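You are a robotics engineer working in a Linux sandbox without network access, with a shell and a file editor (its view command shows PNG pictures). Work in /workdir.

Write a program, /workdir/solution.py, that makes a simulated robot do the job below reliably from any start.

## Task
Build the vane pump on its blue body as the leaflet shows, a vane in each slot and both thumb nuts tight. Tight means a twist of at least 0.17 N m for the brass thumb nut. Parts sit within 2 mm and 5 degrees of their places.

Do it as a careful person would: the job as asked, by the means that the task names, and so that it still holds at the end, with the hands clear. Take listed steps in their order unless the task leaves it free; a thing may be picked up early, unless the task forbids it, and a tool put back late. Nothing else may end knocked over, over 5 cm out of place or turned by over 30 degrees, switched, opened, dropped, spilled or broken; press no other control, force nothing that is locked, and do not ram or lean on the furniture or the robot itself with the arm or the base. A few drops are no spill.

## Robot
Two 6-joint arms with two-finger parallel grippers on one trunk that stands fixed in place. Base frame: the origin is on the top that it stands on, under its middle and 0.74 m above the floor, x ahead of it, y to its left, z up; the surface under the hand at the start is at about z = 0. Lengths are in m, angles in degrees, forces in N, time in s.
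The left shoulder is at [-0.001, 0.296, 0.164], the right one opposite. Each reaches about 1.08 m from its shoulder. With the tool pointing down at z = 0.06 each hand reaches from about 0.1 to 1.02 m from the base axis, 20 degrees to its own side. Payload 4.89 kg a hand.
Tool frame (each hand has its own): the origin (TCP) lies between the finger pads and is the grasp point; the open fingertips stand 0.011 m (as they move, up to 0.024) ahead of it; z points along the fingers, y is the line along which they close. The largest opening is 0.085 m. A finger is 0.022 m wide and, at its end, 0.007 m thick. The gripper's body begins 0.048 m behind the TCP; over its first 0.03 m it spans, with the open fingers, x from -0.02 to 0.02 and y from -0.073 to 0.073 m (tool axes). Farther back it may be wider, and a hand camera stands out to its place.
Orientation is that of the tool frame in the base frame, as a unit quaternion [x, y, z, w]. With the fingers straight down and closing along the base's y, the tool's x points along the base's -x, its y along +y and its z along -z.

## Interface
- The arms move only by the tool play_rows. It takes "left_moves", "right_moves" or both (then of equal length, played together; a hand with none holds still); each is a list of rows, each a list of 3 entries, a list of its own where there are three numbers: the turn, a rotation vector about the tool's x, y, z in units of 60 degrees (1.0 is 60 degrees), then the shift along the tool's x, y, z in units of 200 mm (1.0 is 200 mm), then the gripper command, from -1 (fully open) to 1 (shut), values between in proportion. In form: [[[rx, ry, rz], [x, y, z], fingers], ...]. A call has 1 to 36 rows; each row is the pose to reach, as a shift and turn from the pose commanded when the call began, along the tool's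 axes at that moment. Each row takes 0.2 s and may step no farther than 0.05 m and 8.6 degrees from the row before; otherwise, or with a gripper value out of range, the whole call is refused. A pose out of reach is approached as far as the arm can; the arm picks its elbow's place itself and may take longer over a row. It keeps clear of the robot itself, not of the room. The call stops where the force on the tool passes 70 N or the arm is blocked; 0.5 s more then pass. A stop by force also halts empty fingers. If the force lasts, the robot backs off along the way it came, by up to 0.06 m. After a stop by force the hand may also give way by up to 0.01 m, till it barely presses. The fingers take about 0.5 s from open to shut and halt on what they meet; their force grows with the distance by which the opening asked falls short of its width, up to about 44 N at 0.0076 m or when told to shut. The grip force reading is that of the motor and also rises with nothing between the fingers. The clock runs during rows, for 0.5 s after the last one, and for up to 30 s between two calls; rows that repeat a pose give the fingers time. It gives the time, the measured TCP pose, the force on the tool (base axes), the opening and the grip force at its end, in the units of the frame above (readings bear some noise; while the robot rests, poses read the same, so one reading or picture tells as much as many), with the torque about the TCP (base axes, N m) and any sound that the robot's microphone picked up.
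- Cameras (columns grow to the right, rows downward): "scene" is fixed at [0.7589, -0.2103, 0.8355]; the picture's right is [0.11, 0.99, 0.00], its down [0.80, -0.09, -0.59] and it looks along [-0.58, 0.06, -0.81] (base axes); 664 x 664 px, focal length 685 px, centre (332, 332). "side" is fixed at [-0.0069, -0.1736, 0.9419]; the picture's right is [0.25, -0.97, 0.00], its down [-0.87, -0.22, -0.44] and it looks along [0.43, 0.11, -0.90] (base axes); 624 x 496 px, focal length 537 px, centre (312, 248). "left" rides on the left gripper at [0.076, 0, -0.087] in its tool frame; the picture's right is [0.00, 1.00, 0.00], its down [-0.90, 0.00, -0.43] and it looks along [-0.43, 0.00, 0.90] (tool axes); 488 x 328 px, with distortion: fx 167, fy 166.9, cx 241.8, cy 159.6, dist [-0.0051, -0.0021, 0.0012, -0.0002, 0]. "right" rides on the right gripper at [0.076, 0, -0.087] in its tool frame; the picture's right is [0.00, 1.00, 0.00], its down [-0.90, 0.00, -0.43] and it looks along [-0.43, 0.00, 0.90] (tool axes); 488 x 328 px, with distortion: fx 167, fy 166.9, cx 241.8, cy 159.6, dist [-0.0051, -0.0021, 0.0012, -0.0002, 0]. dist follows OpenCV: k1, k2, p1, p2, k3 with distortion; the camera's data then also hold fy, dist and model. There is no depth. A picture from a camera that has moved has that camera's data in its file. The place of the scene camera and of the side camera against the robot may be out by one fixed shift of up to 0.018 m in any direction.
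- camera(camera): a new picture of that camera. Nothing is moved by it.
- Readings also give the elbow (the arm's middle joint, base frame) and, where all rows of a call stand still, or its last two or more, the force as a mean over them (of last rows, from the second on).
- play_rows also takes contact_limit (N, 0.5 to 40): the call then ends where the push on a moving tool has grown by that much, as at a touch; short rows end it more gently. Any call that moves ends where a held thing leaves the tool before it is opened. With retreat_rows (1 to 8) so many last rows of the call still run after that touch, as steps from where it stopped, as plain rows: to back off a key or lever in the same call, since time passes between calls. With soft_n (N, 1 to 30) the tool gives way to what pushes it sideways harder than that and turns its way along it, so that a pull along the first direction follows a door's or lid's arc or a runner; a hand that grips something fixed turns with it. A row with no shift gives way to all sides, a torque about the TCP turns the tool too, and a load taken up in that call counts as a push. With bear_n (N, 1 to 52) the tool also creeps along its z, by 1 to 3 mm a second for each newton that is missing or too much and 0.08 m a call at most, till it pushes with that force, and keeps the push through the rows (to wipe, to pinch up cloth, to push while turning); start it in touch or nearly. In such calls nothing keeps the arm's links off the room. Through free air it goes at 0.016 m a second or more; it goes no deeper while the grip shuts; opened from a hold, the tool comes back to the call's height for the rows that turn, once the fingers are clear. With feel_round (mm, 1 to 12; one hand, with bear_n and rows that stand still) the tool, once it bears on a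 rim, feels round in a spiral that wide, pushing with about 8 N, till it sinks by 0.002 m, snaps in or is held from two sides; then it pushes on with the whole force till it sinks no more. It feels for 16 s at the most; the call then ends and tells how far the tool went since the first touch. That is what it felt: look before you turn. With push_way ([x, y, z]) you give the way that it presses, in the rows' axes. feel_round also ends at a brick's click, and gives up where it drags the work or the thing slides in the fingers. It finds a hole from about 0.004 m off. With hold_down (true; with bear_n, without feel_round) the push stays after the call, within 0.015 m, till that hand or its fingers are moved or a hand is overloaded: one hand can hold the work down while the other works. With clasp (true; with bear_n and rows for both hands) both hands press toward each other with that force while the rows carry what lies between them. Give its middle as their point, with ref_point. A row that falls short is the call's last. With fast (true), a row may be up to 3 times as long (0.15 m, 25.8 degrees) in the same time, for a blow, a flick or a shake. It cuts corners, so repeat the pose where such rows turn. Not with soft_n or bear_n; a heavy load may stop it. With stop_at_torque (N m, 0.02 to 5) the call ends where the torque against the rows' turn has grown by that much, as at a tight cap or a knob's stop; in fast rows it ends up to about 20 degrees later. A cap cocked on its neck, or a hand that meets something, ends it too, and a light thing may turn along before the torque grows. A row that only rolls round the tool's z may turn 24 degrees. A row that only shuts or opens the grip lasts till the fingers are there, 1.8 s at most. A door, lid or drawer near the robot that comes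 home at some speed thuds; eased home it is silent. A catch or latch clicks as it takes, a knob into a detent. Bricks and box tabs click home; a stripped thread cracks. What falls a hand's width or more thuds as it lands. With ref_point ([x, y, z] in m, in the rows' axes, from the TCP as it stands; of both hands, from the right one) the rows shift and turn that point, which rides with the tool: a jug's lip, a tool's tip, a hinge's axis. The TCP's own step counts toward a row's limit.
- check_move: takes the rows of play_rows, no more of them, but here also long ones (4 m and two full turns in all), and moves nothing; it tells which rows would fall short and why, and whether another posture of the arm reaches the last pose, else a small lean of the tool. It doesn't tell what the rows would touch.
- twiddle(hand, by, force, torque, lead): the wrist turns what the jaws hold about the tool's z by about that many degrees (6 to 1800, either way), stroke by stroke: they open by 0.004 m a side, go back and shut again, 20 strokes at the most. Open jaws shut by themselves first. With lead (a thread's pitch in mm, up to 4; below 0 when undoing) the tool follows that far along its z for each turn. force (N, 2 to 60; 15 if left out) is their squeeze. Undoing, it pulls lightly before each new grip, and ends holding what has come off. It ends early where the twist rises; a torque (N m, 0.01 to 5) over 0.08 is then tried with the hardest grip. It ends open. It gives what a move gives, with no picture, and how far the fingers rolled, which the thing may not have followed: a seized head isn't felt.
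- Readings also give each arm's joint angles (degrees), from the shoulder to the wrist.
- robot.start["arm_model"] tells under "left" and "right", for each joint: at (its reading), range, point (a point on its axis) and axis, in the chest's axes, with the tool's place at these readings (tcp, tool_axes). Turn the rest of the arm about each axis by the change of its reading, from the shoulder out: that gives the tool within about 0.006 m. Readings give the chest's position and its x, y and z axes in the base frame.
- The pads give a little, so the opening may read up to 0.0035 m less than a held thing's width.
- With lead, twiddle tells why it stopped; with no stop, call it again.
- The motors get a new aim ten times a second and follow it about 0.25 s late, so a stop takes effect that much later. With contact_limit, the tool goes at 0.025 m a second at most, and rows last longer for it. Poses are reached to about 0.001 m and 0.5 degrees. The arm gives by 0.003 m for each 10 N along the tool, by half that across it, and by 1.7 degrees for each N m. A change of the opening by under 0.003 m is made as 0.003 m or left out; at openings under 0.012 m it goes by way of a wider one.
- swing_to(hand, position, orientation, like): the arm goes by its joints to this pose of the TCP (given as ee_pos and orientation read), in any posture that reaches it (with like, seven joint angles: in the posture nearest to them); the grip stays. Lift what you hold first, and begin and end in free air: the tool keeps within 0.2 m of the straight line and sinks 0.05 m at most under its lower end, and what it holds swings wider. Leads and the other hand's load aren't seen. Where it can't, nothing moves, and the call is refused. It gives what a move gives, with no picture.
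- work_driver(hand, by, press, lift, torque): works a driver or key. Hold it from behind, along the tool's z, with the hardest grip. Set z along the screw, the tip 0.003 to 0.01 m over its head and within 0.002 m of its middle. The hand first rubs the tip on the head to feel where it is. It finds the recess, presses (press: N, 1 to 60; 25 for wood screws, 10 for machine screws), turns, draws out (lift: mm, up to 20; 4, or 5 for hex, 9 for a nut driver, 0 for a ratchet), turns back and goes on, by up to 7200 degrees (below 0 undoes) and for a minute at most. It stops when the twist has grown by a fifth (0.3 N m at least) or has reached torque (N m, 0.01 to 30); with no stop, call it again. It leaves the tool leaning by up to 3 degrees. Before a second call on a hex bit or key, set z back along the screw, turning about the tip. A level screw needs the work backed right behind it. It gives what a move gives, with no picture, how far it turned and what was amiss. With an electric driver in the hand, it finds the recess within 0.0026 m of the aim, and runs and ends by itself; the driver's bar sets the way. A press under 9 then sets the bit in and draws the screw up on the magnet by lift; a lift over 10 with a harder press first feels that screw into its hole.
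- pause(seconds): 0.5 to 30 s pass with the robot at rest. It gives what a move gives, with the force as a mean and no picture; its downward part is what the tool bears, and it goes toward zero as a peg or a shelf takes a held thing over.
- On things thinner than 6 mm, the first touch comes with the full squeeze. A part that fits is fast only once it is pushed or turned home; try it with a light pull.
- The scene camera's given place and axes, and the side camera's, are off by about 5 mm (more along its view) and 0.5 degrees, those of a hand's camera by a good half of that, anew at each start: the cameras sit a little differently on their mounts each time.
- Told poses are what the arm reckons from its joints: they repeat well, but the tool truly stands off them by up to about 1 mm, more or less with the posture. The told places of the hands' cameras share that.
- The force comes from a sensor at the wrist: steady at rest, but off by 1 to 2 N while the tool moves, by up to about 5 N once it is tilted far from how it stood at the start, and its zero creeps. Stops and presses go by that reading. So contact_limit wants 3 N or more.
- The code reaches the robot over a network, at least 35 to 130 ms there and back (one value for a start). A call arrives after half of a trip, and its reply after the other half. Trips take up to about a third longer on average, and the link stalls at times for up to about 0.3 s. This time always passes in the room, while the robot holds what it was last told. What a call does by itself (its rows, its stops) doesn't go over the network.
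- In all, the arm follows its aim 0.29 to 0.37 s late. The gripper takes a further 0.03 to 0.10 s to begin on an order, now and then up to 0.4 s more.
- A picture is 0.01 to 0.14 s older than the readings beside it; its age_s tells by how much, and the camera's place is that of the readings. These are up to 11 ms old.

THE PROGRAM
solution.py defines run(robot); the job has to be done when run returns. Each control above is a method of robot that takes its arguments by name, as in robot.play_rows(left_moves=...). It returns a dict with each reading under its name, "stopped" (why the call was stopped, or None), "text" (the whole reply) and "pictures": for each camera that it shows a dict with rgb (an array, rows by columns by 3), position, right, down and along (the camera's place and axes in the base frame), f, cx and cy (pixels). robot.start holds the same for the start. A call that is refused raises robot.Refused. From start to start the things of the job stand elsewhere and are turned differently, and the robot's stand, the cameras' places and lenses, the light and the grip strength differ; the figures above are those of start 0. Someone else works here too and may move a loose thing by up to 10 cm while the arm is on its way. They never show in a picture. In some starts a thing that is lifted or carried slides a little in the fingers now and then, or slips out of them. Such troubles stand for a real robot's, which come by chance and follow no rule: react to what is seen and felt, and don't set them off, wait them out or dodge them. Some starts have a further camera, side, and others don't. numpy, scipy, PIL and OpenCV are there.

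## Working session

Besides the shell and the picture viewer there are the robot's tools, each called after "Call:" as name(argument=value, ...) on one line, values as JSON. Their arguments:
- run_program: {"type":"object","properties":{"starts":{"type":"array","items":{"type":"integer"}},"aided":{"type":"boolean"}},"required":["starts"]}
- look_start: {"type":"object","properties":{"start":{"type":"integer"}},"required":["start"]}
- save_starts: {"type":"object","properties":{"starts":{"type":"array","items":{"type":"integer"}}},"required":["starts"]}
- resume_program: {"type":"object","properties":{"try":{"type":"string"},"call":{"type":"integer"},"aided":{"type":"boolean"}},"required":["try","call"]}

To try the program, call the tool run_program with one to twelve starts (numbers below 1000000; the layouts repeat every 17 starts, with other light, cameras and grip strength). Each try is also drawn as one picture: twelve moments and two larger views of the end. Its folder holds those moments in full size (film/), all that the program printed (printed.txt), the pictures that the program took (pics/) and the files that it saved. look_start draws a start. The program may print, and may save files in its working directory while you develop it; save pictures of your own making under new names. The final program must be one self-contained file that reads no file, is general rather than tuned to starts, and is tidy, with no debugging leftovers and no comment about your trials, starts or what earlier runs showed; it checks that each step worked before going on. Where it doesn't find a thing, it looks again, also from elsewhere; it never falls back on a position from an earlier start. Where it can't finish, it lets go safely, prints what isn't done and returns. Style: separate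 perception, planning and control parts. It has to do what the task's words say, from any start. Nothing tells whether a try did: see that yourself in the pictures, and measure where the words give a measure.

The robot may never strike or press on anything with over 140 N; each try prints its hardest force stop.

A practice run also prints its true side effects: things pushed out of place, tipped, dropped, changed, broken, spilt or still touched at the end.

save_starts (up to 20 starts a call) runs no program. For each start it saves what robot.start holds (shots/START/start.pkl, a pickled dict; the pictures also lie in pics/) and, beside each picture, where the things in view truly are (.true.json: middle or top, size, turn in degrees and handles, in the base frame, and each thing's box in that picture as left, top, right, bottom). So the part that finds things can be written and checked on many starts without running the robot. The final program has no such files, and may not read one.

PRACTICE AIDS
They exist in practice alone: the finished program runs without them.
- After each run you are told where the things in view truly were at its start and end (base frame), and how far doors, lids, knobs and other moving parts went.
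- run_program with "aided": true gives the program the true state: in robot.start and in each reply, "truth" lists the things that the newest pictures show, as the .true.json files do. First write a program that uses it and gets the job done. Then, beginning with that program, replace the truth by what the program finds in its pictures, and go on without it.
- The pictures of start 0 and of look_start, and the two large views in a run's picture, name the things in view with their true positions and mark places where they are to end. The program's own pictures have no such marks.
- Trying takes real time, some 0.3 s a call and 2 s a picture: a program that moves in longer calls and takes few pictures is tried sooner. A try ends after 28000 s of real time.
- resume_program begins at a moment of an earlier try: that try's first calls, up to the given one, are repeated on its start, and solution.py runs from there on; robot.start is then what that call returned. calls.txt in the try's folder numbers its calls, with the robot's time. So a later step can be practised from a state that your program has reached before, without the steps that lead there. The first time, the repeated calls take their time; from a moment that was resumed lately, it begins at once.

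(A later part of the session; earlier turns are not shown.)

```bash
cd /workdir; ls; ls dev runs; cat dev/p1_shapes.py
```

```text
dev
pics
runs
shots
solution.py
start0
dev:
ba.py
base.py
cam.py
devlog.py
dm.py
e1.py
e2.py
e3.py
lib.py
m1.py
m2.py
m3.py
mont.py
p1_shapes.py
p2_vision.py
p3_control.py
proto.py
t1.py
tools.py

runs:
002_start0
003_start0
004_start0
005_start0
"""Builds the vane pump: dowels, shaft, cam ring, rotor, vanes, cover and thumb nuts, in the leaflet's order.

Lengths are in mm and angles in degrees; poses are 4 x 4 matrices in the base frame.
The parts are GEOMETRY (shapes), PERCEPTION (pictures to poses), CONTROL (the hands),
PLANNING (grasps, ways and the choice of hand) and THE JOB (the steps with their checks).
"""
import itertools
from dataclasses import dataclass, field

import cv2
import numpy as np
from scipy import fft
from scipy.spatial.transform import Rotation

# ====================================================================================== GEOMETRY

EDGE_SPACING = 1.8


def pose(x=0.0, y=0.0, z=0.0, yaw=0.0, pitch=0.0, roll=0.0):
    result = np.eye(4)
    result[:3, :3] = Rotation.from_euler("ZYX", [yaw, pitch, roll], degrees=True).as_matrix()
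    result[:3, 3] = x, y, z
    return result


def shifted(frame, x=0.0, y=0.0, z=0.0):
    return pose(x, y, z) @ frame


def inverse(frame):
    return np.linalg.inv(frame)


def transform(frame, points):
    return np.asarray(points, float) @ frame[:3, :3].T + frame[:3, 3]


def place_of(frame):
    return frame[:3, 3].copy()


def yaw_of(frame):
    return float(np.degrees(np.arctan2(frame[1, 0], frame[0, 0])))


def turn_of(frame):
    return Rotation.from_matrix(frame[:3, :3]).as_rotvec(degrees=True)


def tilt_of(frame):
    return float(np.degrees(np.arccos(np.clip(frame[2, 2], -1, 1))))


def wrapped(angle, period=360.0):
    return (angle + period / 2) % period - period / 2


def polar(radius, angle):
    return radius * np.array([np.cos(np.radians(angle)), np.sin(np.radians(angle))])


def length(vector):
    return float(np.linalg.norm(vector))


def left_of(vectors):
    return np.stack([-vectors[..., 1], vectors[..., 0]], -1)


class Disc:
    def __init__(self, radius, centre=(0.0, 0.0)):
        self.radius, self.centre = radius, np.array(centre, float)

    def distance(self, xy):
        return np.hypot(xy[..., 0] - self.centre[0], xy[..., 1] - self.centre[1]) - self.radius

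    def rim(self, start=0.0, end=360.0):
        count = max(4, int(np.radians(end - start) * self.radius / min(EDGE_SPACING, self.radius / 2.5)))
        normals = polar(1.0, start + (np.arange(count) + 0.5) / count * (end - start)).T
        return self.centre + self.radius * normals, left_of(normals)

    def uprights(self, eye):
        away = eye[:2] - self.centre
        if length(away) <= self.radius:
            return np.zeros((0, 2))
        bearing = np.degrees(np.arctan2(away[1], away[0]))
        half = np.degrees(np.arccos(self.radius / length(away)))
        return self.centre + polar(self.radius, bearing + np.array([-half, half])).T


class Polygon:
    """A convex outline with its corners in counter-clockwise order."""

    def __init__(self, corners):
        self.corners = np.array(corners, float)
        self.sides = np.roll(self.corners, -1, 0) - self.corners
        self.normals = -left_of(self.sides) / np.linalg.norm(self.sides, axis=1, keepdims=True)

    def distance(self, xy):
        return (xy @ self.normals.T - (self.corners * self.normals).sum(1)).max(-1)

    def rim(self):
        points, tangents = [], []
        for corner, side in zip(self.corners, self.sides):
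            span = length(side)
            count = max(3, int(span / (EDGE_SPACING if span < 60 else 2 * EDGE_SPACING)))
            points.append(corner + np.linspace(1.2 / span, 1 - 1.2 / span, count)[:, None] * side)
            tangents.append(np.tile(side / span, (count, 1)))
        return np.vstack(points), np.vstack(tangents)

    def uprights(self, eye):
        return self.corners


def rectangle(size_x, size_y, centre=(0.0, 0.0), angle=0.0):
    corners = np.array([[1, 1], [-1, 1], [-1, -1], [1, -1]]) * [size_x / 2, size_y / 2]
    return Polygon(corners @ pose(yaw=angle)[:2, :2].T + centre)


def hexagon(across_flats, centre=(0.0, 0.0)):
    return Polygon(polar(across_flats / np.sqrt(3), 30 + 60 * np.arange(6)).T + centre)


class Prism:
    """Outlines less holes, drawn up between two heights. Marks are further lines on its top."""

    def __init__(self, low, high, outlines, holes=(), marks=(), rims=(0.5, 1.0), sides=0.7):
        self.low, self.high, self.outlines, self.holes = low, high, list(outlines), list(holes)
        self.side_weight = sides
        points, tangents = (np.vstack(part) for part in zip(*(s.rim() for s in self.outlines + self.holes)))
        on_rim = abs(self.distance(points)) < 0.01
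        points, tangents = points[on_rim], tangents[on_rim]
        self.centre = (points.min(0) + points.max(0)) / 2
        self.radius = np.linalg.norm(points - self.centre, axis=1).max() + 1.5
        lines = [(points, tangents, low, rims[0]), (points, tangents, high, rims[1])]
        lines += [(*mark, high, 1.0) for mark in marks]
        self.rims = np.vstack([np.c_[p, np.full(len(p), z), t, np.zeros(len(p)), np.full(len(p), weight)]
                               for p, t, z, weight in lines])

    def distance(self, xy):
        return np.max([np.min([s.distance(xy) for s in self.outlines], 0)] + [-h.distance(xy) for h in self.holes], 0)

    def edges(self, eye):
        """Rows of point, tangent and weight for the rims and for the upright edges seen from the eye."""
        feet = np.vstack([s.uprights(eye) for s in self.outlines + self.holes])
        feet = feet[abs(self.distance(feet)) < 0.01]
        heights = np.arange(self.low + 1.5, self.high - 1.0, 1.3 * EDGE_SPACING)
        uprights = [[*foot, z, 0, 0, 1, self.side_weight] for foot in feet for z in heights]
        return np.vstack([self.rims, np.reshape(uprights, (-1, 7))])

    def hides(self, points, eye, margin):
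        ray = eye - points
        rise = np.where(abs(ray[:, 2]) < 1e-6, 1e-6, ray[:, 2])
        levels = np.array([[self.low - margin], [self.high + margin]])
        crossings = np.sort((levels - points[:, 2]) / rise, axis=0)
        run = np.maximum(np.linalg.norm(ray[:, :2], axis=1), 1e-6)
        nearest = ((self.centre - points[:, :2]) * ray[:, :2]).sum(1) / run ** 2
        miss = np.linalg.norm(points[:, :2] + nearest[:, None] * ray[:, :2] - self.centre, axis=1)
        half = np.sqrt(np.maximum((self.radius + margin) ** 2 - miss ** 2, 0)) / run
        clear = (max(margin, 0) * 2) / np.linalg.norm(ray, axis=1)
        first = np.max([crossings[0], nearest - half, clear], 0)
        last = np.min([crossings[1], nearest + half, np.ones(len(points))], 0)
        hidden = last > first
        steps = first[hidden, None] + np.linspace(0, 1, 12) ** 1.5 * (last - first)[hidden, None]
        samples = points[hidden, None, :2] + steps[..., None] * ray[hidden, None, :2]
        hidden[hidden] = self.distance(samples).min(1) < margin
        return hidden


class Solid:
    def __init__(self, *prisms):
        self.prisms = prisms
        self.height = max(prism.high for prism in prisms)
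        self.points = np.vstack([prism.rims[:, :3] for prism in prisms])
        self.radius = float(np.linalg.norm(self.points[:, :2], axis=1).max())

    def hides(self, points, eye, margin):
        return np.any([prism.hides(points, eye, margin) for prism in self.prisms], 0)

    def edges(self, eye):
        rows = np.vstack([prism.edges(eye) for prism in self.prisms])
        rows = rows[rows[:, 6] > 0]
        return rows[~self.hides(rows[:, :3], eye, -0.15)]


# The parts, each in a frame with its origin in the middle of its foot.
EAR_CIRCLE = 45.6
STUDS = [polar(EAR_CIRCLE, angle) for angle in (20, 200)]
DOWEL_HOLES = [polar(EAR_CIRCLE, angle) for angle in (110, 305)]
PLATE_TOP, BODY_TOP, STUD_TOP = 7.5, 39.3, 85.5
FLANGE = [Disc(39.9)] + [Disc(9.25, ear) for ear in STUDS + DOWEL_HOLES]
EAR_HOLES = [Disc(4.35, ear) for ear in STUDS + DOWEL_HOLES]
PORTS = [Disc(radius).rim(angle - 34, angle + 34) for radius in (20.5, 25.4) for angle in (0, 180)]
BOLTS = [Disc(5.0, (x, y)) for x in (-52.6, 52.6) for y in (-52.6, 52.6)]

BODY = Solid(
    Prism(0, PLATE_TOP, [rectangle(121.2, 121.2)], rims=(0, 0.6), sides=0),
    Prism(PLATE_TOP, PLATE_TOP + 4, BOLTS, rims=(0, 0.2), sides=0),
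    Prism(PLATE_TOP, BODY_TOP, FLANGE, [Disc(7.05)] + [Disc(4.0, h) for h in DOWEL_HOLES], PORTS, rims=(0, 1), sides=0),
    *[Prism(BODY_TOP, STUD_TOP, [Disc(3.3, stud)], rims=(0, 0.3), sides=0.4) for stud in STUDS])
RING = Solid(Prism(0, 26.0, FLANGE, [Disc(31.4, (0, 3.3))] + EAR_HOLES))
COVER = Solid(Prism(0, 8.5, FLANGE, EAR_HOLES, rims=(0.3, 1)),
              Prism(8.5, 24.8, [Disc(13.4)], [Disc(6.45)], rims=(0, 1), sides=0.3))
SLOTS = [rectangle(20, 5.9, polar(22, angle), angle) for angle in range(0, 360, 60)]
ROTOR = Solid(Prism(0, 26.0, [Disc(26.7)], [hexagon(15.5)] + SLOTS, rims=(0.3, 1), sides=0.4))
NUT = Solid(Prism(0, 8, [Disc(7.8)], [Disc(4.5)], rims=(0.3, 0), sides=0),
            Prism(8, 20.9, [Disc(10.6)], [Disc(4.5)], rims=(0, 1)))
DOWEL = Solid(Prism(0, 48, [Disc(3.8)], rims=(0.5, 1), sides=1))
SHAFT = Solid(Prism(0, 30, [Disc(6.6)], rims=(0.5, 0), sides=1),
              Prism(30, 58.5, [hexagon(15.0)], rims=(0.3, 0.7), sides=0.7),
              Prism(58.5, 96, [Disc(6.1)], rims=(0, 1), sides=1))
VANE = Solid(Prism(0, 26, [rectangle(14.8, 4.9)], rims=(1, 1), sides=1))

# The wooden holder, with the places of what stands in it.
HOLDER_FLOOR, HOLDER_TOP = 5.0, 14.0
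HOLDER_DOWELS = [pose(x, 40, HOLDER_FLOOR) for x in (-48, 48)]
HOLDER_SHAFT = pose(0, 40, HOLDER_FLOOR)
HOLDER_VANES = [pose(x, y, HOLDER_FLOOR) for y in (-8, -46) for x in (-48, 0, 48)]
HOLDER = Solid(Prism(0, HOLDER_TOP, [rectangle(140, 130)],
                     [rectangle(16, 6, place_of(p)[:2]) for p in HOLDER_VANES]
                     + [Disc(4.5, place_of(p)[:2]) for p in HOLDER_DOWELS] + [Disc(7.3, place_of(HOLDER_SHAFT)[:2])],
                     rims=(0.3, 0.6), sides=0.3))


def fingertips(opening):
    """How far the fingertips stand ahead of the TCP at this opening."""
    return np.sqrt(57.5 ** 2 - (opening / 2 - 5.7) ** 2) - 33.0


def box_corners(x, y, z):
    return np.array(list(itertools.product(x, y, z)), float)


def gripper_hulls(opening):
    """Convex pieces of the gripper in the tool frame, each as its corner points."""
    half, tip = opening / 2, fingertips(opening)
    finger = [
        box_corners((-11, 11), (half, half + 7.5), (tip - 38, tip)),
        np.vstack([box_corners((-8, 8), (half + 5, half + 12), (tip - 8,)),
                   box_corners((-13.5, 13.5), (half + 2, half + 16), (tip - 36, tip - 50))]),
        np.vstack([box_corners((-19.5, 19.5), (half + 1.5, half + 13), (tip - 38, tip - 50)),
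                   box_corners((-19.5, 19.5), (7, 20), (-82,))]),
        np.vstack([box_corners((-13.5, 13.5), (half + 10, half + 31), (tip - 46, tip - 56)),
                   box_corners((-13.5, 13.5), (half / 6 + 50, half / 6 + 66), (-78,))]),
    ]
    palm = np.vstack([box_corners((-20, 20), (-18, 18), (-48.5,)), box_corners((-33, 33), (-35, 35), (-85, -110))])
    return finger + [piece * [1, -1, 1] for piece in finger] + [palm]
```

```bash
cd /workdir; cat dev/p2_vision.py
```

```text
# ====================================================================================== PERCEPTION

def twisted(frame, step):
    """The frame shifted and turned along its own axes by a step of three shifts (mm) and three turns (rad)."""
    change = np.eye(4)
    change[:3, :3] = Rotation.from_rotvec(step[3:]).as_matrix()
    change[:3, 3] = step[:3]
    return frame @ change


class Mount:
    """Where a hand's camera sits on the tool: as told, and as calibration has corrected it."""

    TOLD = pose(76.35, 0, -86.6) @ pose(pitch=-25.5) @ pose(yaw=90)
    SPREAD = np.r_[[3.0] * 3, np.radians([0.35] * 3)]

    def __init__(self):
        self.error = np.zeros(6)
        self.calibrated = False


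class View:
    """One picture with its camera."""

    def __init__(self, picture, mount=None, opening=None):
        self.told = np.eye(4)
        u, _, vt = np.linalg.svd(np.c_[picture["right"], picture["down"], picture["along"]])
        self.told[:3, :3] = u @ vt
        self.told[:3, 3] = np.array(picture["position"]) * 1000
        self.focal = np.array([picture["f"], picture.get("fy", picture["f"])])
        self.centre = np.array([picture["cx"], picture["cy"]])
        self.distortion = np.array(picture.get("dist", np.zeros(5)), float)
        self.mount, self.opening = mount or Mount(), opening
        self.tool = self.told @ inverse(Mount.TOLD)
        self.rgb = picture["rgb"]
        self.image = cv2.GaussianBlur(self.rgb.astype(np.float32), (0, 0), 0.6)
        slopes = np.linalg.norm(self.image[:, 1:] - self.image[:, :-1], axis=-1)
        self.grain = max(1.5, float(np.median(slopes)))
        self._free = {}

    @property
    def camera(self):
        return twisted(self.told, self.mount.error)

    @property
    def eye(self):
        return place_of(self.camera)

    def pixels(self, local):
        x, y = (local[..., k] / np.maximum(local[..., 2], 1.0) for k in (0, 1))
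        k1, k2, p1, p2, k3 = self.distortion
        r2 = np.minimum(x * x + y * y, 5.0)
        radial = 1 + r2 * (k1 + r2 * (k2 + r2 * k3))
        return self.centre + self.focal * np.stack([x * radial + 2 * p1 * x * y + p2 * (r2 + 2 * x * x),
                                                    y * radial + p1 * (r2 + 2 * y * y) + 2 * p2 * x * y], -1)

    def project(self, points):
        return self.pixels(transform(inverse(self.camera), points))

    def free(self):
        """The mask of the pixels that show the room and not the picture's border or the hand itself."""
        known = self.mount.calibrated
        if known not in self._free:
            covered = np.zeros(self.rgb.shape[:2], np.uint8)
            if self.opening is not None:
                for hull in gripper_hulls(self.opening):
                    corners = self.project(transform(self.tool, hull)).astype(np.float32)
                    cv2.fillConvexPoly(covered, np.round(cv2.convexHull(corners)).astype(np.int32), 1)
            covered[[0, -1]] = covered[:, [0, -1]] = 1
            self._free[known] = cv2.dilate(covered, np.ones((3, 3), np.uint8), iterations=2 if known else 7) == 0
        return self._free[known]

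    def shows(self, uv):
        height, width = self.rgb.shape[:2]
        column, row = (np.clip(np.round(uv[..., k]), 0, size - 1).astype(int) for k, size in enumerate((width, height)))
        return self.free()[row, column]

    def colours(self, uv, interpolation=cv2.INTER_LINEAR):
        uv = np.asarray(uv, np.float32)
        return cv2.remap(self.image, uv[..., 0], uv[..., 1], interpolation, borderMode=cv2.BORDER_REPLICATE)

    def nearest_edges(self, uv, normals, reach):
        """Along each normal, the offset and the strength of the clearest edge within reach (pixels)."""
        offsets = np.arange(-reach - 1, reach + 1.01, 0.25)
        line = uv[:, None] + offsets[:, None] * normals[:, None]
        beside = 0.7 * left_of(normals)[:, None]
        one, other = (self.colours(line + side * beside, cv2.INTER_CUBIC) for side in (1, -1))
        profile, offsets = (one + other) / 2, offsets[2:-2]
        slope = np.linalg.norm(profile[:, 4:] - profile[:, :-4], axis=-1)
        askew = np.linalg.norm(one - other, axis=-1)[:, 2:-2] / 1.4
        peaks = (slope[:, 1:-1] >= slope[:, :-2]) & (slope[:, 1:-1] >= slope[:, 2:]) & (slope > 1.5 * askew)[:, 1:-1]
        merit = np.sqrt(slope[:, 1:-1]) * peaks * np.exp(-0.5 * (offsets[1:-1] / reach) ** 2)
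        rows, best = np.arange(len(uv)), merit.argmax(1) + 1
        before, at, after = (slope[rows, best + k] for k in (-1, 0, 1))
        fine = np.clip(0.5 * (before - after) / np.minimum(before - 2 * at + after, -1e-6), -1, 1)
        return offsets[best] + 0.25 * fine, at * peaks[rows, best - 1]


@dataclass
class Fit:
    """A pose with the share of the model's edges that the pictures bear out, and how many were in sight."""
    pose: np.ndarray
    score: float
    seen: float


def visible_edges(pieces, frame, view, others=()):
    """The edges of a group of (solid, pose in the frame) that a view shows, as rows in that frame."""
    eye = transform(inverse(frame), view.eye)
    blockers = list(pieces) + [(solid, inverse(frame) @ place) for solid, place in others]
    found = []
    for index, (solid, place) in enumerate(pieces):
        rows = solid.edges(transform(inverse(place), eye))
        rows[:, :3], rows[:, 3:6] = transform(place, rows[:, :3]), rows[:, 3:6] @ place[:3, :3].T
        rows = rows[view.shows(view.project(transform(frame, rows[:, :3])))]
        for other, (blocker, at) in enumerate(blockers):
            if other != index and len(rows):
                back, margin = inverse(at), -0.15 if other < len(pieces) else 1.0
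                rows = rows[~blocker.hides(transform(back, rows[:, :3]), transform(back, eye), margin)]
        found.append(rows)
    return np.vstack(found)


def match_edges(rows, frame, view, reach):
    """For each edge point: its distance from the picture's edge, its weight, and that distance's
    change with the frame's own six motions and with those of the camera."""
    relative = inverse(view.camera) @ frame
    local = transform(relative, rows[:, :3])
    uv = view.pixels(local)
    along = view.pixels(local + 0.1 * rows[:, 3:6] @ relative[:3, :3].T) - uv
    stretch = np.maximum(np.linalg.norm(along, axis=1), 1e-9)
    normals = left_of(along) / stretch[:, None]
    offset, strength = view.nearest_edges(uv, normals, reach)
    scaled = normals * view.focal / local[:, 2:]
    gradient = np.c_[scaled, -(scaled * local[:, :2]).sum(1) / local[:, 2]]
    own = gradient @ relative[:3, :3]
    weight = rows[:, 6] * np.minimum(1, stretch * 10 * local[:, 2] / view.focal[0])
    clarity = np.clip((strength / view.grain - 1.5) / 5, 0, 1)
    return (offset, weight, clarity, np.c_[own, np.cross(rows[:, :3], own)], -np.c_[gradient, np.cross(local, gradient)])


FLAT = (10.0, 10.0, 0, 0, 0, 10.0)
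ROUND = (10.0, 10.0, 0, 0, 0, 0)
WIDE, NARROW = (4, 3, 2, 1.5, 1.2, 1.2), (2, 1.5, 1.2, 1.2)


def fit_pose(pieces, frame, views, spread=FLAT, others=(), reaches=WIDE, calibrate=False):
    """Moves the frame until the model's edges lie on those of the pictures.

    spread tells how far the frame may be off along and about its own axes; 0 holds that motion fixed.
    With calibrate, the mount of the views' camera is fitted along with it.
    """
    mount = views[0].mount
    sigma = np.r_[spread[:3], np.radians(spread[3:]), Mount.SPREAD * calibrate]
    free = sigma > 0
    moved = np.zeros(6)
    for count, reach in enumerate(reaches + (1.2,)):
        if count % 3 == 0:
            edges = [(visible_edges(pieces, frame, view, others), view) for view in views]
        matches = [match_edges(rows, frame, view, reach) for rows, view in edges if len(rows)]
        if not matches:
            return Fit(frame, 0.0, 0.0)
        offset, weight, clarity, by_frame, by_camera = (np.concatenate(part) for part in zip(*matches))
        if count == len(reaches):
            break
        jacobian = np.c_[by_frame, by_camera][:, free]
        stiffness, away, step = 1 / sigma[free] ** 2, np.r_[moved, mount.error][free], np.zeros(free.sum())
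        for _ in range(4):
            trust = weight * clarity / (1 + ((offset - jacobian @ step) / max(0.35, reach / 3)) ** 2)
            step = np.linalg.solve((jacobian.T * trust) @ jacobian + np.diag(stiffness),
                                   (jacobian.T * trust) @ offset - stiffness * away)
        full = np.zeros(12)
        full[free] = step
        frame, moved, mount.error = twisted(frame, full[:6]), moved + full[:6], mount.error + full[6:]
    agreement = np.minimum(1, 2.5 * clarity) * np.exp(-0.5 * (offset / 0.6) ** 2)
    return Fit(frame, float(weight @ agreement / weight.sum()), float(weight.sum()))


def direction_field(view, xs, ys, height):
    """The picture laid out on a level plane, as edge directions (doubled angles) and the mask of what is seen."""
    grid = np.stack([*np.meshgrid(xs, ys), np.full((len(ys), len(xs)), height)], -1)
    uv = view.project(grid)
    seen = view.shows(uv)
    flat = view.colours(uv)
    gradient = cv2.Sobel(flat, cv2.CV_32F, 1, 0) / 8 + 1j * cv2.Sobel(flat, cv2.CV_32F, 0, 1) / 8
    density = np.maximum(*(np.linalg.norm(np.gradient(uv, axis=k), axis=-1) for k in (0, 1)))
    floor = (3.0 * view.grain * np.minimum(density, 1.5)) ** 2
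    return (gradient ** 2).sum(-1) / ((abs(gradient) ** 2).sum(-1) + floor) * seen, seen


def search_poses(pieces, view, centre, half, yaws, rest=np.eye(4), count=4):
    """The likeliest poses of a group of solids on the bench within a square, by matching edge directions."""
    eye = transform(inverse(rest), [0, 0, 3000.0])
    rows = []
    for solid, place in pieces:
        own, lying = solid.edges(transform(inverse(place), eye)), rest @ place
        rows.append(np.c_[transform(lying, own[:, :3]), own[:, 3:6] @ lying[:3, :3].T, own[:, 6]])
    rows = np.vstack(rows)
    rows = rows[(abs(rows[:, 5]) < 0.5) & (rows[:, 2] > 1.0)]
    radius = np.linalg.norm(rows[:, :2], axis=1).max()
    cell = float(np.clip(1.1 * view.eye[2] / view.focal[0], 0.9, 2.0))
    size = fft.next_fast_len(int(2 * (half + radius) / cell))
    xs, ys = (centre[k] + (np.arange(size) - size // 2) * cell for k in (0, 1))
    levels = np.round(rows[:, 2] / 4)
    spectra = {}
    for level in np.unique(levels):
        directions, seen = direction_field(view, xs, ys, rows[levels == level, 2].mean())
        blurred = cv2.GaussianBlur(np.dstack([directions.real, directions.imag]).astype(np.float32), (0, 0), 0.7)
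        spectra[level] = fft.fft2(blurred[..., 0] + 1j * blurred[..., 1])
    best, best_yaw = np.full((size, size), -1.0), np.zeros((size, size))
    for yaw in yaws:
        turn = np.exp(1j * np.radians(yaw))
        spots = (rows[:, 0] + 1j * rows[:, 1]) * turn / cell
        normals = 1j * (rows[:, 3] + 1j * rows[:, 4]) * turn
        total = 0
        for level, spectrum in spectra.items():
            template, own = np.zeros((size, size), np.complex64), levels == level
            np.add.at(template, (np.round(spots.imag[own]).astype(int), np.round(spots.real[own]).astype(int)),
                      (normals ** 2 * rows[:, 6])[own])
            total = total + spectrum * np.conj(fft.fft2(template))
        score = fft.ifft2(total).real / rows[:, 6].sum()
        best_yaw[score > best], best = yaw, np.maximum(best, score)
    best[abs(ys - centre[1]) > half] = best[:, abs(xs - centre[0]) > half] = -1
    poses = []
    for _ in range(count):
        row, column = np.unravel_index(best.argmax(), best.shape)
        poses.append((float(best[row, column]), pose(xs[column], ys[row], 0, best_yaw[row, column])))
        best[np.hypot(xs - xs[column], (ys - ys[row])[:, None]) < max(8.0, radius / 3)] = -1
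    return poses
```

```bash
cd /workdir; cat dev/p3_control.py dev/devlog.py dev/proto.py dev/tools.py dev/dm.py; cat runs/005_start0/printed.txt; ls runs/005_start0
```

```text
# ====================================================================================== CONTROL

DOWN = pose(pitch=180)
FULL_OPENING = 85.0
WRIST_OFFSET = 133.3


class Trouble(Exception):
    """A step didn't go as planned."""


def tool_pose(x, y, z, yaw):
    """The fingers straight down, with the camera looking along yaw."""
    return pose(x, y, z, yaw) @ DOWN


def tool_yaw(tool):
    return float(np.degrees(np.arctan2(-tool[0, 1], tool[1, 1])))


class Hand:
    """One arm with its gripper and camera. Its poses are in the frame in which its camera's places are told."""

    def __init__(self, robot, side):
        self.robot, self.side = robot, side
        self.base = np.array(robot.start["arm_model"][side]["point"][0][:2]) * 1000
        self.outward = 1 if side == "left" else -1
        self.mount = Mount()
        self.asked_opening = FULL_OPENING
        self.offsets = []
        self.note(robot.start)
        self.take_in(robot.start["pictures"][side])

    def note(self, reply):
        self.reply, self.view = reply, None
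        self.told = np.eye(4)
        self.told[:3, :3] = Rotation.from_quat(reply[self.side + "_orientation"]).as_matrix()
        self.told[:3, 3] = np.array(reply[self.side + "_ee_pos"]) * 1000
        self.opening = reply[self.side + "_opening"] * 1000
        self.force = np.array(reply[self.side + "_wrist_force"])
        self.moment = np.array(reply[self.side + "_moment"])
        return reply

    def take_in(self, picture):
        self.view = View(picture, self.mount, self.opening)
        self.offsets = self.offsets[-7:] + [place_of(self.view.tool) - place_of(self.told)]
        return self.view

    @property
    def tool(self):
        return self.view.tool if self.view else shifted(self.told, *np.mean(self.offsets, 0))

    def look(self):
        return self.take_in(self.robot.camera(camera=self.side)["pictures"][self.side])

    def heading(self, place):
        """Where the arm points when the tool hangs at this place."""
        away = place[:2] - self.base
        aside = np.arcsin(min(1.0, WRIST_OFFSET / max(length(away), 1.0)))
        return float(np.degrees(np.arctan2(away[1], away[0]) + self.outward * aside))

    def twist(self, tool):
        """About how far the last joint is from its middle at this pose."""
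        return wrapped(tool_yaw(tool) - self.heading(place_of(tool)))

    def between(self, start, end, step, turn_step):
        """Poses from start to end, turning the way round that the last joint allows."""
        swing = self.twist(end) - self.twist(start) + wrapped(self.heading(place_of(end)) - self.heading(place_of(start)))
        rest = turn_of(inverse(start) @ pose(yaw=-swing) @ end)
        shift = place_of(end) - place_of(start)
        count = int(max(1, np.ceil(length(shift) / step), np.ceil((abs(swing) + length(rest)) / turn_step)))
        poses = []
        for share in np.arange(1, count + 1) / count:
            frame = twisted(pose(yaw=share * swing) @ start, np.r_[0, 0, 0, np.radians(rest * share)])
            frame[:3, 3] = place_of(start) + share * shift
            poses.append(frame)
        return poses

    def way(self, stations, step, turn_step):
        starts = [self.tool] + list(stations)
        return [frame for start, end in zip(starts, stations) for frame in self.between(start, end, step, turn_step)]

    def rows(self, poses):
        back, fingers = inverse(self.tool), 1 - 2 * self.asked_opening / FULL_OPENING
        return {self.side + "_moves": [[(turn_of(back @ frame) / 60).tolist(), (place_of(back @ frame) / 200).tolist(),
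                                        float(np.clip(fingers, -1, 1))] for frame in poses]}

    def reaches(self, stations):
        """Whether the arm can go through these poses without meeting the robot or a joint's end."""
        try:
            reply = self.robot.check_move(**self.rows(self.way(stations, 2000, 120)))
        except self.robot.Refused:
            return False
        return "fall short" not in reply["text"]

    def play(self, poses, **options):
        """Plays one call; returns why it stopped early, or None."""
        return self.note(self.robot.play_rows(**self.rows(poses), **options))["stopped"]

    def move(self, *stations, step=40.0):
        """Goes through free air by way of these poses."""
        poses = self.way(stations, step, 8.0)
        poses.append(poses[-1])
        for first in range(0, len(poses), 36):
            stopped = self.play(poses[first:first + 36])
            if stopped:
                raise Trouble(f"the {self.side} arm was {stopped}")
        if length(place_of(self.tool) - place_of(stations[-1])) > 15:
            raise Trouble(f"the {self.side} arm fell short of its aim")

    def feel(self, *stations, limit=5.0, step=3.0):
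        """Goes slowly by way of these poses; returns whether a touch ended the way."""
        poses = self.way(stations, step, 4.0)
        return bool(self.play(poses[:36], contact_limit=limit))

    def set_opening(self, width):
        self.asked_opening = width
        self.play([self.tool])


# ---- development only
import pickle, time as _time
LOG = []
_look, _play = Hand.look, Hand.play
def _logged_look(self):
    r = self.robot.camera(camera=self.side)
    pic = r["pictures"][self.side]
    v = self.take_in(pic)
    v.index = len(LOG)
    LOG.append(dict(side=self.side, pic=pic, opening=self.opening, mount=self.mount.error.copy(), truth=r.get("truth"), notes=[]))
    return v
Hand.look = _logged_look
def say(hand, what):
    r = hand.reply
    extra = [l for l in r["text"].split("\n") if not l.startswith(("left_", "right_", "chest", "time", "left joints", "right joints"))]
    print(f"{r['time_s']:7.1f} {hand.side[0]} {what}: p={place_of(hand.tool).round(2)} yaw={tool_yaw(hand.tool):.2f} F={hand.force} M={hand.moment} w={hand.opening:.1f} g={r[hand.side + '_finger_force']}", [e[:230] for e in extra] or "")
def show(frame):
    return f"{place_of(frame).round(2)} {Rotation.from_matrix(frame[:3,:3]).as_euler('ZYX', degrees=True).round(2)}"
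def save_log():
    pickle.dump(LOG, open("log.pkl", "wb"))
np.set_printoptions(suppress=True, linewidth=200)

I = np.eye(4)
def truth(robot, name):
    return [pose(t['centre'][0]*1000, t['centre'][1]*1000, t['foot_top_z'][0]*1000, t['yaw']) for t in robot.start['truth'] if t['name'] == name]

def up(hand, z=190):
    t = hand.tool.copy(); t[2, 3] = z; return t
def goto(hand, target, z=190):
    t = target.copy(); t[2, 3] = max(z, target[2, 3])
    hand.move(up(hand, z), t, target)

def calibrate(hand, guess):
    views = []
    c = place_of(guess)
    for yaw, back in ((-100, 0), (-100, 60), (0, 60), (0, 0), (100, 0), (100, 60)):
        yaw += hand.heading(c) / 2
        t = tool_pose(*(c[:2] + polar(back, yaw)), 125, yaw)
        goto(hand, t) if not views else hand.move(t)
        views.append(hand.look())
    c = search_poses([(BODY, I)], views[2], c, 60, range(0, 360, 6))[0][1]
    f = fit_pose([(BODY, I)], c, views, calibrate=True, reaches=(5, 4, 3) + WIDE)
    hand.mount.calibrated = True
    f = fit_pose([(BODY, I)], f.pose, views, calibrate=True, reaches=NARROW)
    print('body', show(f.pose), f.score, hand.mount.error)
    return f.pose

def pick(hand, pieces, guess, spread, grasp, opening, others=(), look=25):
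    """grasp: tool pose in the part's frame"""
    hand.set_opening(opening)
    goto(hand, shifted(guess @ grasp, z=look))
    v = hand.look()
    f = fit_pose(pieces, guess, [v], spread, others)
    print('seen', show(f.pose), round(f.score, 2), round(f.seen), v.index)
    t = f.pose @ grasp
    hand.move(shifted(t, z=12))
    touched = hand.feel(t); say(hand, f'down {touched}')
    hand.set_opening(0); say(hand, 'shut')
    v = hand.look()
    g = fit_pose(pieces, f.pose, [v], tuple(min(s, 1) for s in spread), others, NARROW)
    print('gripped', show(g.pose), round(g.score, 2), round(g.seen), v.index)
    held = inverse(hand.tool) @ g.pose
    hand.move(shifted(hand.tool, z=15), step=5); say(hand, 'lifted')
    return held

def hover(hand, pieces, held, target):
    goto(hand, target @ inverse(held))
    v = hand.look()
    g = fit_pose(pieces, hand.tool @ held, [v], (2, 2, 2, 2, 2, 2), (), NARROW)
    print('in hand', show(inverse(hand.tool @ held) @ g.pose), round(g.score, 2), round(g.seen), v.index); say(hand, 'hover')

def insert(hand, held, seat, entry, end, limit=10):
    touched = hand.feel(shifted(seat, z=entry + 1.5) @ inverse(held), shifted(seat, z=end) @ inverse(held), limit=limit)
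    say(hand, f'inserted {touched}'); print('   part', show(inverse(seat) @ hand.tool @ held))
    return touched

def release(hand, w):
    hand.set_opening(w); say(hand, 'open'); hand.move(shifted(hand.tool, z=40)); return hand.look()

def run(robot):
    try: work(robot)
    finally: save_log()

def work(robot):
    L, R = Hand(robot, 'left'), Hand(robot, 'right')
    R.move(tool_pose(400, -560, 330, 0))
    L.move(tool_pose(380, 0, 330, 0))
    body = calibrate(L, pose(290, -45))
    for d, hole in zip(truth(robot, 'pump dowel'), DOWEL_HOLES):
        held = pick(L, [(DOWEL, I)], d, ROUND, tool_pose(0, 0, 48 - 14 + 24.4, 180), 26, look=60)
        seat = body @ pose(*hole, BODY_TOP, -yaw_of(body) + yaw_of(L.tool @ held))
        hover(L, [(DOWEL, I)], held, shifted(seat, z=6))
        insert(L, held, seat, 0, -30)
        release(L, 20)
    s = truth(robot, 'hex drive shaft')[0]
    held = pick(L, [(SHAFT, I)], s, (10, 10, 0, 0, 0, 3), tool_pose(0, 0, 96 - 20 + 24.4, 90), 30, look=40)
    seat = body @ pose(0, 0, BODY_TOP)
    hover(L, [(SHAFT, I)], held, shifted(seat, z=6))
    insert(L, held, seat, 0, -45)
    release(L, 30)
    L.set_opening(85)
    for yaw in (-90, 0, 90):
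        L.move(tool_pose(*(place_of(body)[:2] + polar(20, yaw)), 135, yaw)); L.look()
import sys,pickle,time,json,glob
sys.path.insert(0,'/workdir/dev')
import numpy as np, cv2
from dm import montage
def overlay(view,groups,scale=4,half=70,centre=None,mask=False,S=None):
    uvs=[view.project(S.transform(f,S.visible_edges(p,f,view)[:,:3])) for p,f in groups]
    if half is None:
        M=np.array([[scale,0,.5*scale-.5],[0,scale,.5*scale-.5]],float); size=(int(view.rgb.shape[1]*scale),int(view.rgb.shape[0]*scale))
    else:
        m=np.array(centre) if centre is not None else (np.median(uvs[0],0).astype(int) if len(uvs[0]) else np.array([244,164])); x0,y0=m-half
        M=np.array([[scale,0,(-x0+.5)*scale-.5],[0,scale,(-y0+.5)*scale-.5]],float); size=(int(2*half*scale),int(2*half*scale))
    rgb=view.rgb.copy()
    if mask: rgb[~view.free(),1]=np.minimum(255,rgb[~view.free(),1].astype(int)+60)
    im=cv2.warpAffine(rgb,M,size,flags=cv2.INTER_CUBIC)
    for k,uv in enumerate(uvs):
        for u in uv@M[:,:2].T+M[:,2]: cv2.circle(im,(int(round(u[0]*16)),int(round(u[1]*16))),13,[(255,0,0),(0,255,0),(0,255,255),(255,0,255)][k%4],-1,cv2.LINE_AA,4)
    return im
import pickle,sys,numpy as np
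from PIL import Image, ImageDraw
def montage(ims,out,cols,scale=1,labels=None):
    ims=[Image.fromarray(i).resize((int(i.shape[1]*scale),int(i.shape[0]*scale)),Image.BICUBIC) for i in ims]
    w=max(i.width for i in ims);h=max(i.height for i in ims)
    W=Image.new('RGB',(w*cols,h*((len(ims)+cols-1)//cols)))
    for j,im in enumerate(ims):
        if labels is not None: ImageDraw.Draw(im).text((3,3),str(labels[j]),fill=(255,0,0))
        W.paste(im,((j%cols)*w,(j//cols)*h))
    W.save(out)
body [290.77 -45.07   0.  ] [-89.94   0.     0.  ] 0.7550539927798408 [ 1.95642486 -0.80638873  3.93800921  0.00404666  0.00233072  0.00417516]
seen [ 375.5  -204.25    5.  ] [159.   0.   0.] 0.52 34 6
   30.4 l down False: p=[ 375.27 -204.27   63.58] yaw=-20.84 F=[-0.1 -0.3  0.3] M=[ 0.06 -0.01  0.01] w=26.3 g=0.1 
   31.6 l shut: p=[ 375.47 -205.07   65.98] yaw=-20.73 F=[-0.3 -0.9  4.8] M=[-0.02  0.04  0.02] w=8.1 g=44.1 
gripped [ 375.11 -204.33    5.  ] [159.   0.   0.] 0.28 15 7
   33.4 l lifted: p=[ 375.45 -204.63   78.55] yaw=-20.73 F=[-0.5 -0.5 -0.7] M=[ 0.1  -0.08 -0.01] w=8.1 g=44.5 
in hand [ 0.1   0.3  -0.13] [-0.    0.11 -0.11] 0.65 15 8
   36.6 l hover: p=[334.11 -29.87 105.57] yaw=-20.91 F=[-0.1 -0.9 -0.2] M=[ 0.14 -0.01  0.01] w=8.1 g=43.8 
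   38.9 l inserted True: p=[334.87 -30.    95.04] yaw=-20.87 F=[ 0.2 -0.5  0.9] M=[ 0.02 -0.1   0.01] w=8.1 g=44.1 ["stopped in row 8 (left hand): the force on the tool changed by as much as was asked; the commanded pose now lies on the row's line, as far along as the tool got"]
   part [-0.79 -0.05 -5.  ] [-0.14 -0.15  0.15]
   40.0 l open: p=[333.77 -30.1   95.14] yaw=-20.87 F=[-0.2 -0.6  0.2] M=[ 0.08 -0.04  0.01] w=20.4 g=0.0 
seen [ 340.86 -293.91    5.  ] [159.   0.   0.] 0.54 34 10
   48.9 l down False: p=[ 340.7  -293.45   63.63] yaw=-20.87 F=[-0.3 -0.2 -0.1] M=[ 0.03 -0.03  0.02] w=26.3 g=0.0 
   50.0 l shut: p=[ 341.1  -293.55   65.93] yaw=-20.87 F=[ 0.3 -0.6  2.3] M=[ 0.15 -0.02  0.01] w=8.1 g=44.1 
gripped [ 340.7  -293.58    5.  ] [159.   0.   0.] 0.18 14 11
   51.8 l lifted: p=[ 340.99 -293.88   77.83] yaw=-20.87 F=[-0.7 -0.2 -0.5] M=[ 0.04 -0.09 -0.01] w=8.1 g=44.0 
in hand [-0.15  0.45  0.02] [-0.    0.01 -0.03] 0.58 14 12
   55.1 l hover: p=[253.86 -71.44 105.68] yaw=-20.89 F=[-0.3 -0.3  0.1] M=[ 0.06 -0.04  0.01] w=8.1 g=43.9 
   57.3 l inserted True: p=[254.34 -72.01  93.62] yaw=-20.87 F=[-0.5 -1.8 -3.3] M=[ 0.02 -0.14 -0.01] w=8.1 g=43.6 ["stopped in row 7 (left hand): the force on the tool changed by as much as was asked; the commanded pose now lies on the row's line, as far along as the tool got"]
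   part [-0.75  0.46 -6.58] [-0.    0.14  0.22]
   59.1 l open: p=[254.44 -72.01  93.62] yaw=-20.87 F=[-0.9 -0.4  0.3] M=[ 0.07 -0.14 -0.01] w=20.4 g=0.2 
seen [ 358.64 -249.25    5.  ] [-110.96    0.      0.  ] 0.46 69 14
   67.4 l down False: p=[ 358.61 -248.98  104.72] yaw=-21.43 F=[-0.5 -0.1  0.5] M=[ 0.05 -0.07  0.03] w=30.5 g=0.1 
   68.5 l shut: p=[ 358.51 -249.08  104.92] yaw=-21.43 F=[-0.8 -0.1  0.5] M=[ 0.1  -0.1   0.03] w=12.0 g=44.1 
gripped [ 358.63 -249.03    5.  ] [-110.96    0.      0.  ] 0.44 41 15
   70.2 l lifted: p=[ 358.52 -249.11  120.06] yaw=-21.43 F=[-0.6 -0.2 -1.4] M=[ 0.05 -0.08  0.  ] w=12.0 g=43.6 
in hand [ 0.2  -0.89  0.09] [-0.2  -0.16 -0.37] 0.53 41 16
   73.2 l hover: p=[290.01 -44.76 145.24] yaw=-0.37 F=[ 0.  -0.3 -1.1] M=[0.07 0.01 0.01] w=12.0 g=44.0 
   77.2 l inserted True: p=[291.64 -45.35 107.75] yaw=-0.34 F=[-0.2 -0.9  1.3] M=[ 0.16 -0.11  0.01] w=12.0 g=43.5 ["stopped in row 17 (left hand): the force on the tool changed by as much as was asked; the commanded pose now lies on the row's line, as far along as the tool got"]
   part [  0.56   0.64 -31.56] [ 0.05 -0.14 -0.1 ]
   78.4 l open: p=[291.54 -45.35 107.65] yaw=-0.34 F=[-0.4 -0.9  0.5] M=[ 0.13 -0.06  0.02] w=29.7 g=0.1 
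calls.txt
film
film.png
log.pkl
pics
printed.txt
solution.py
```

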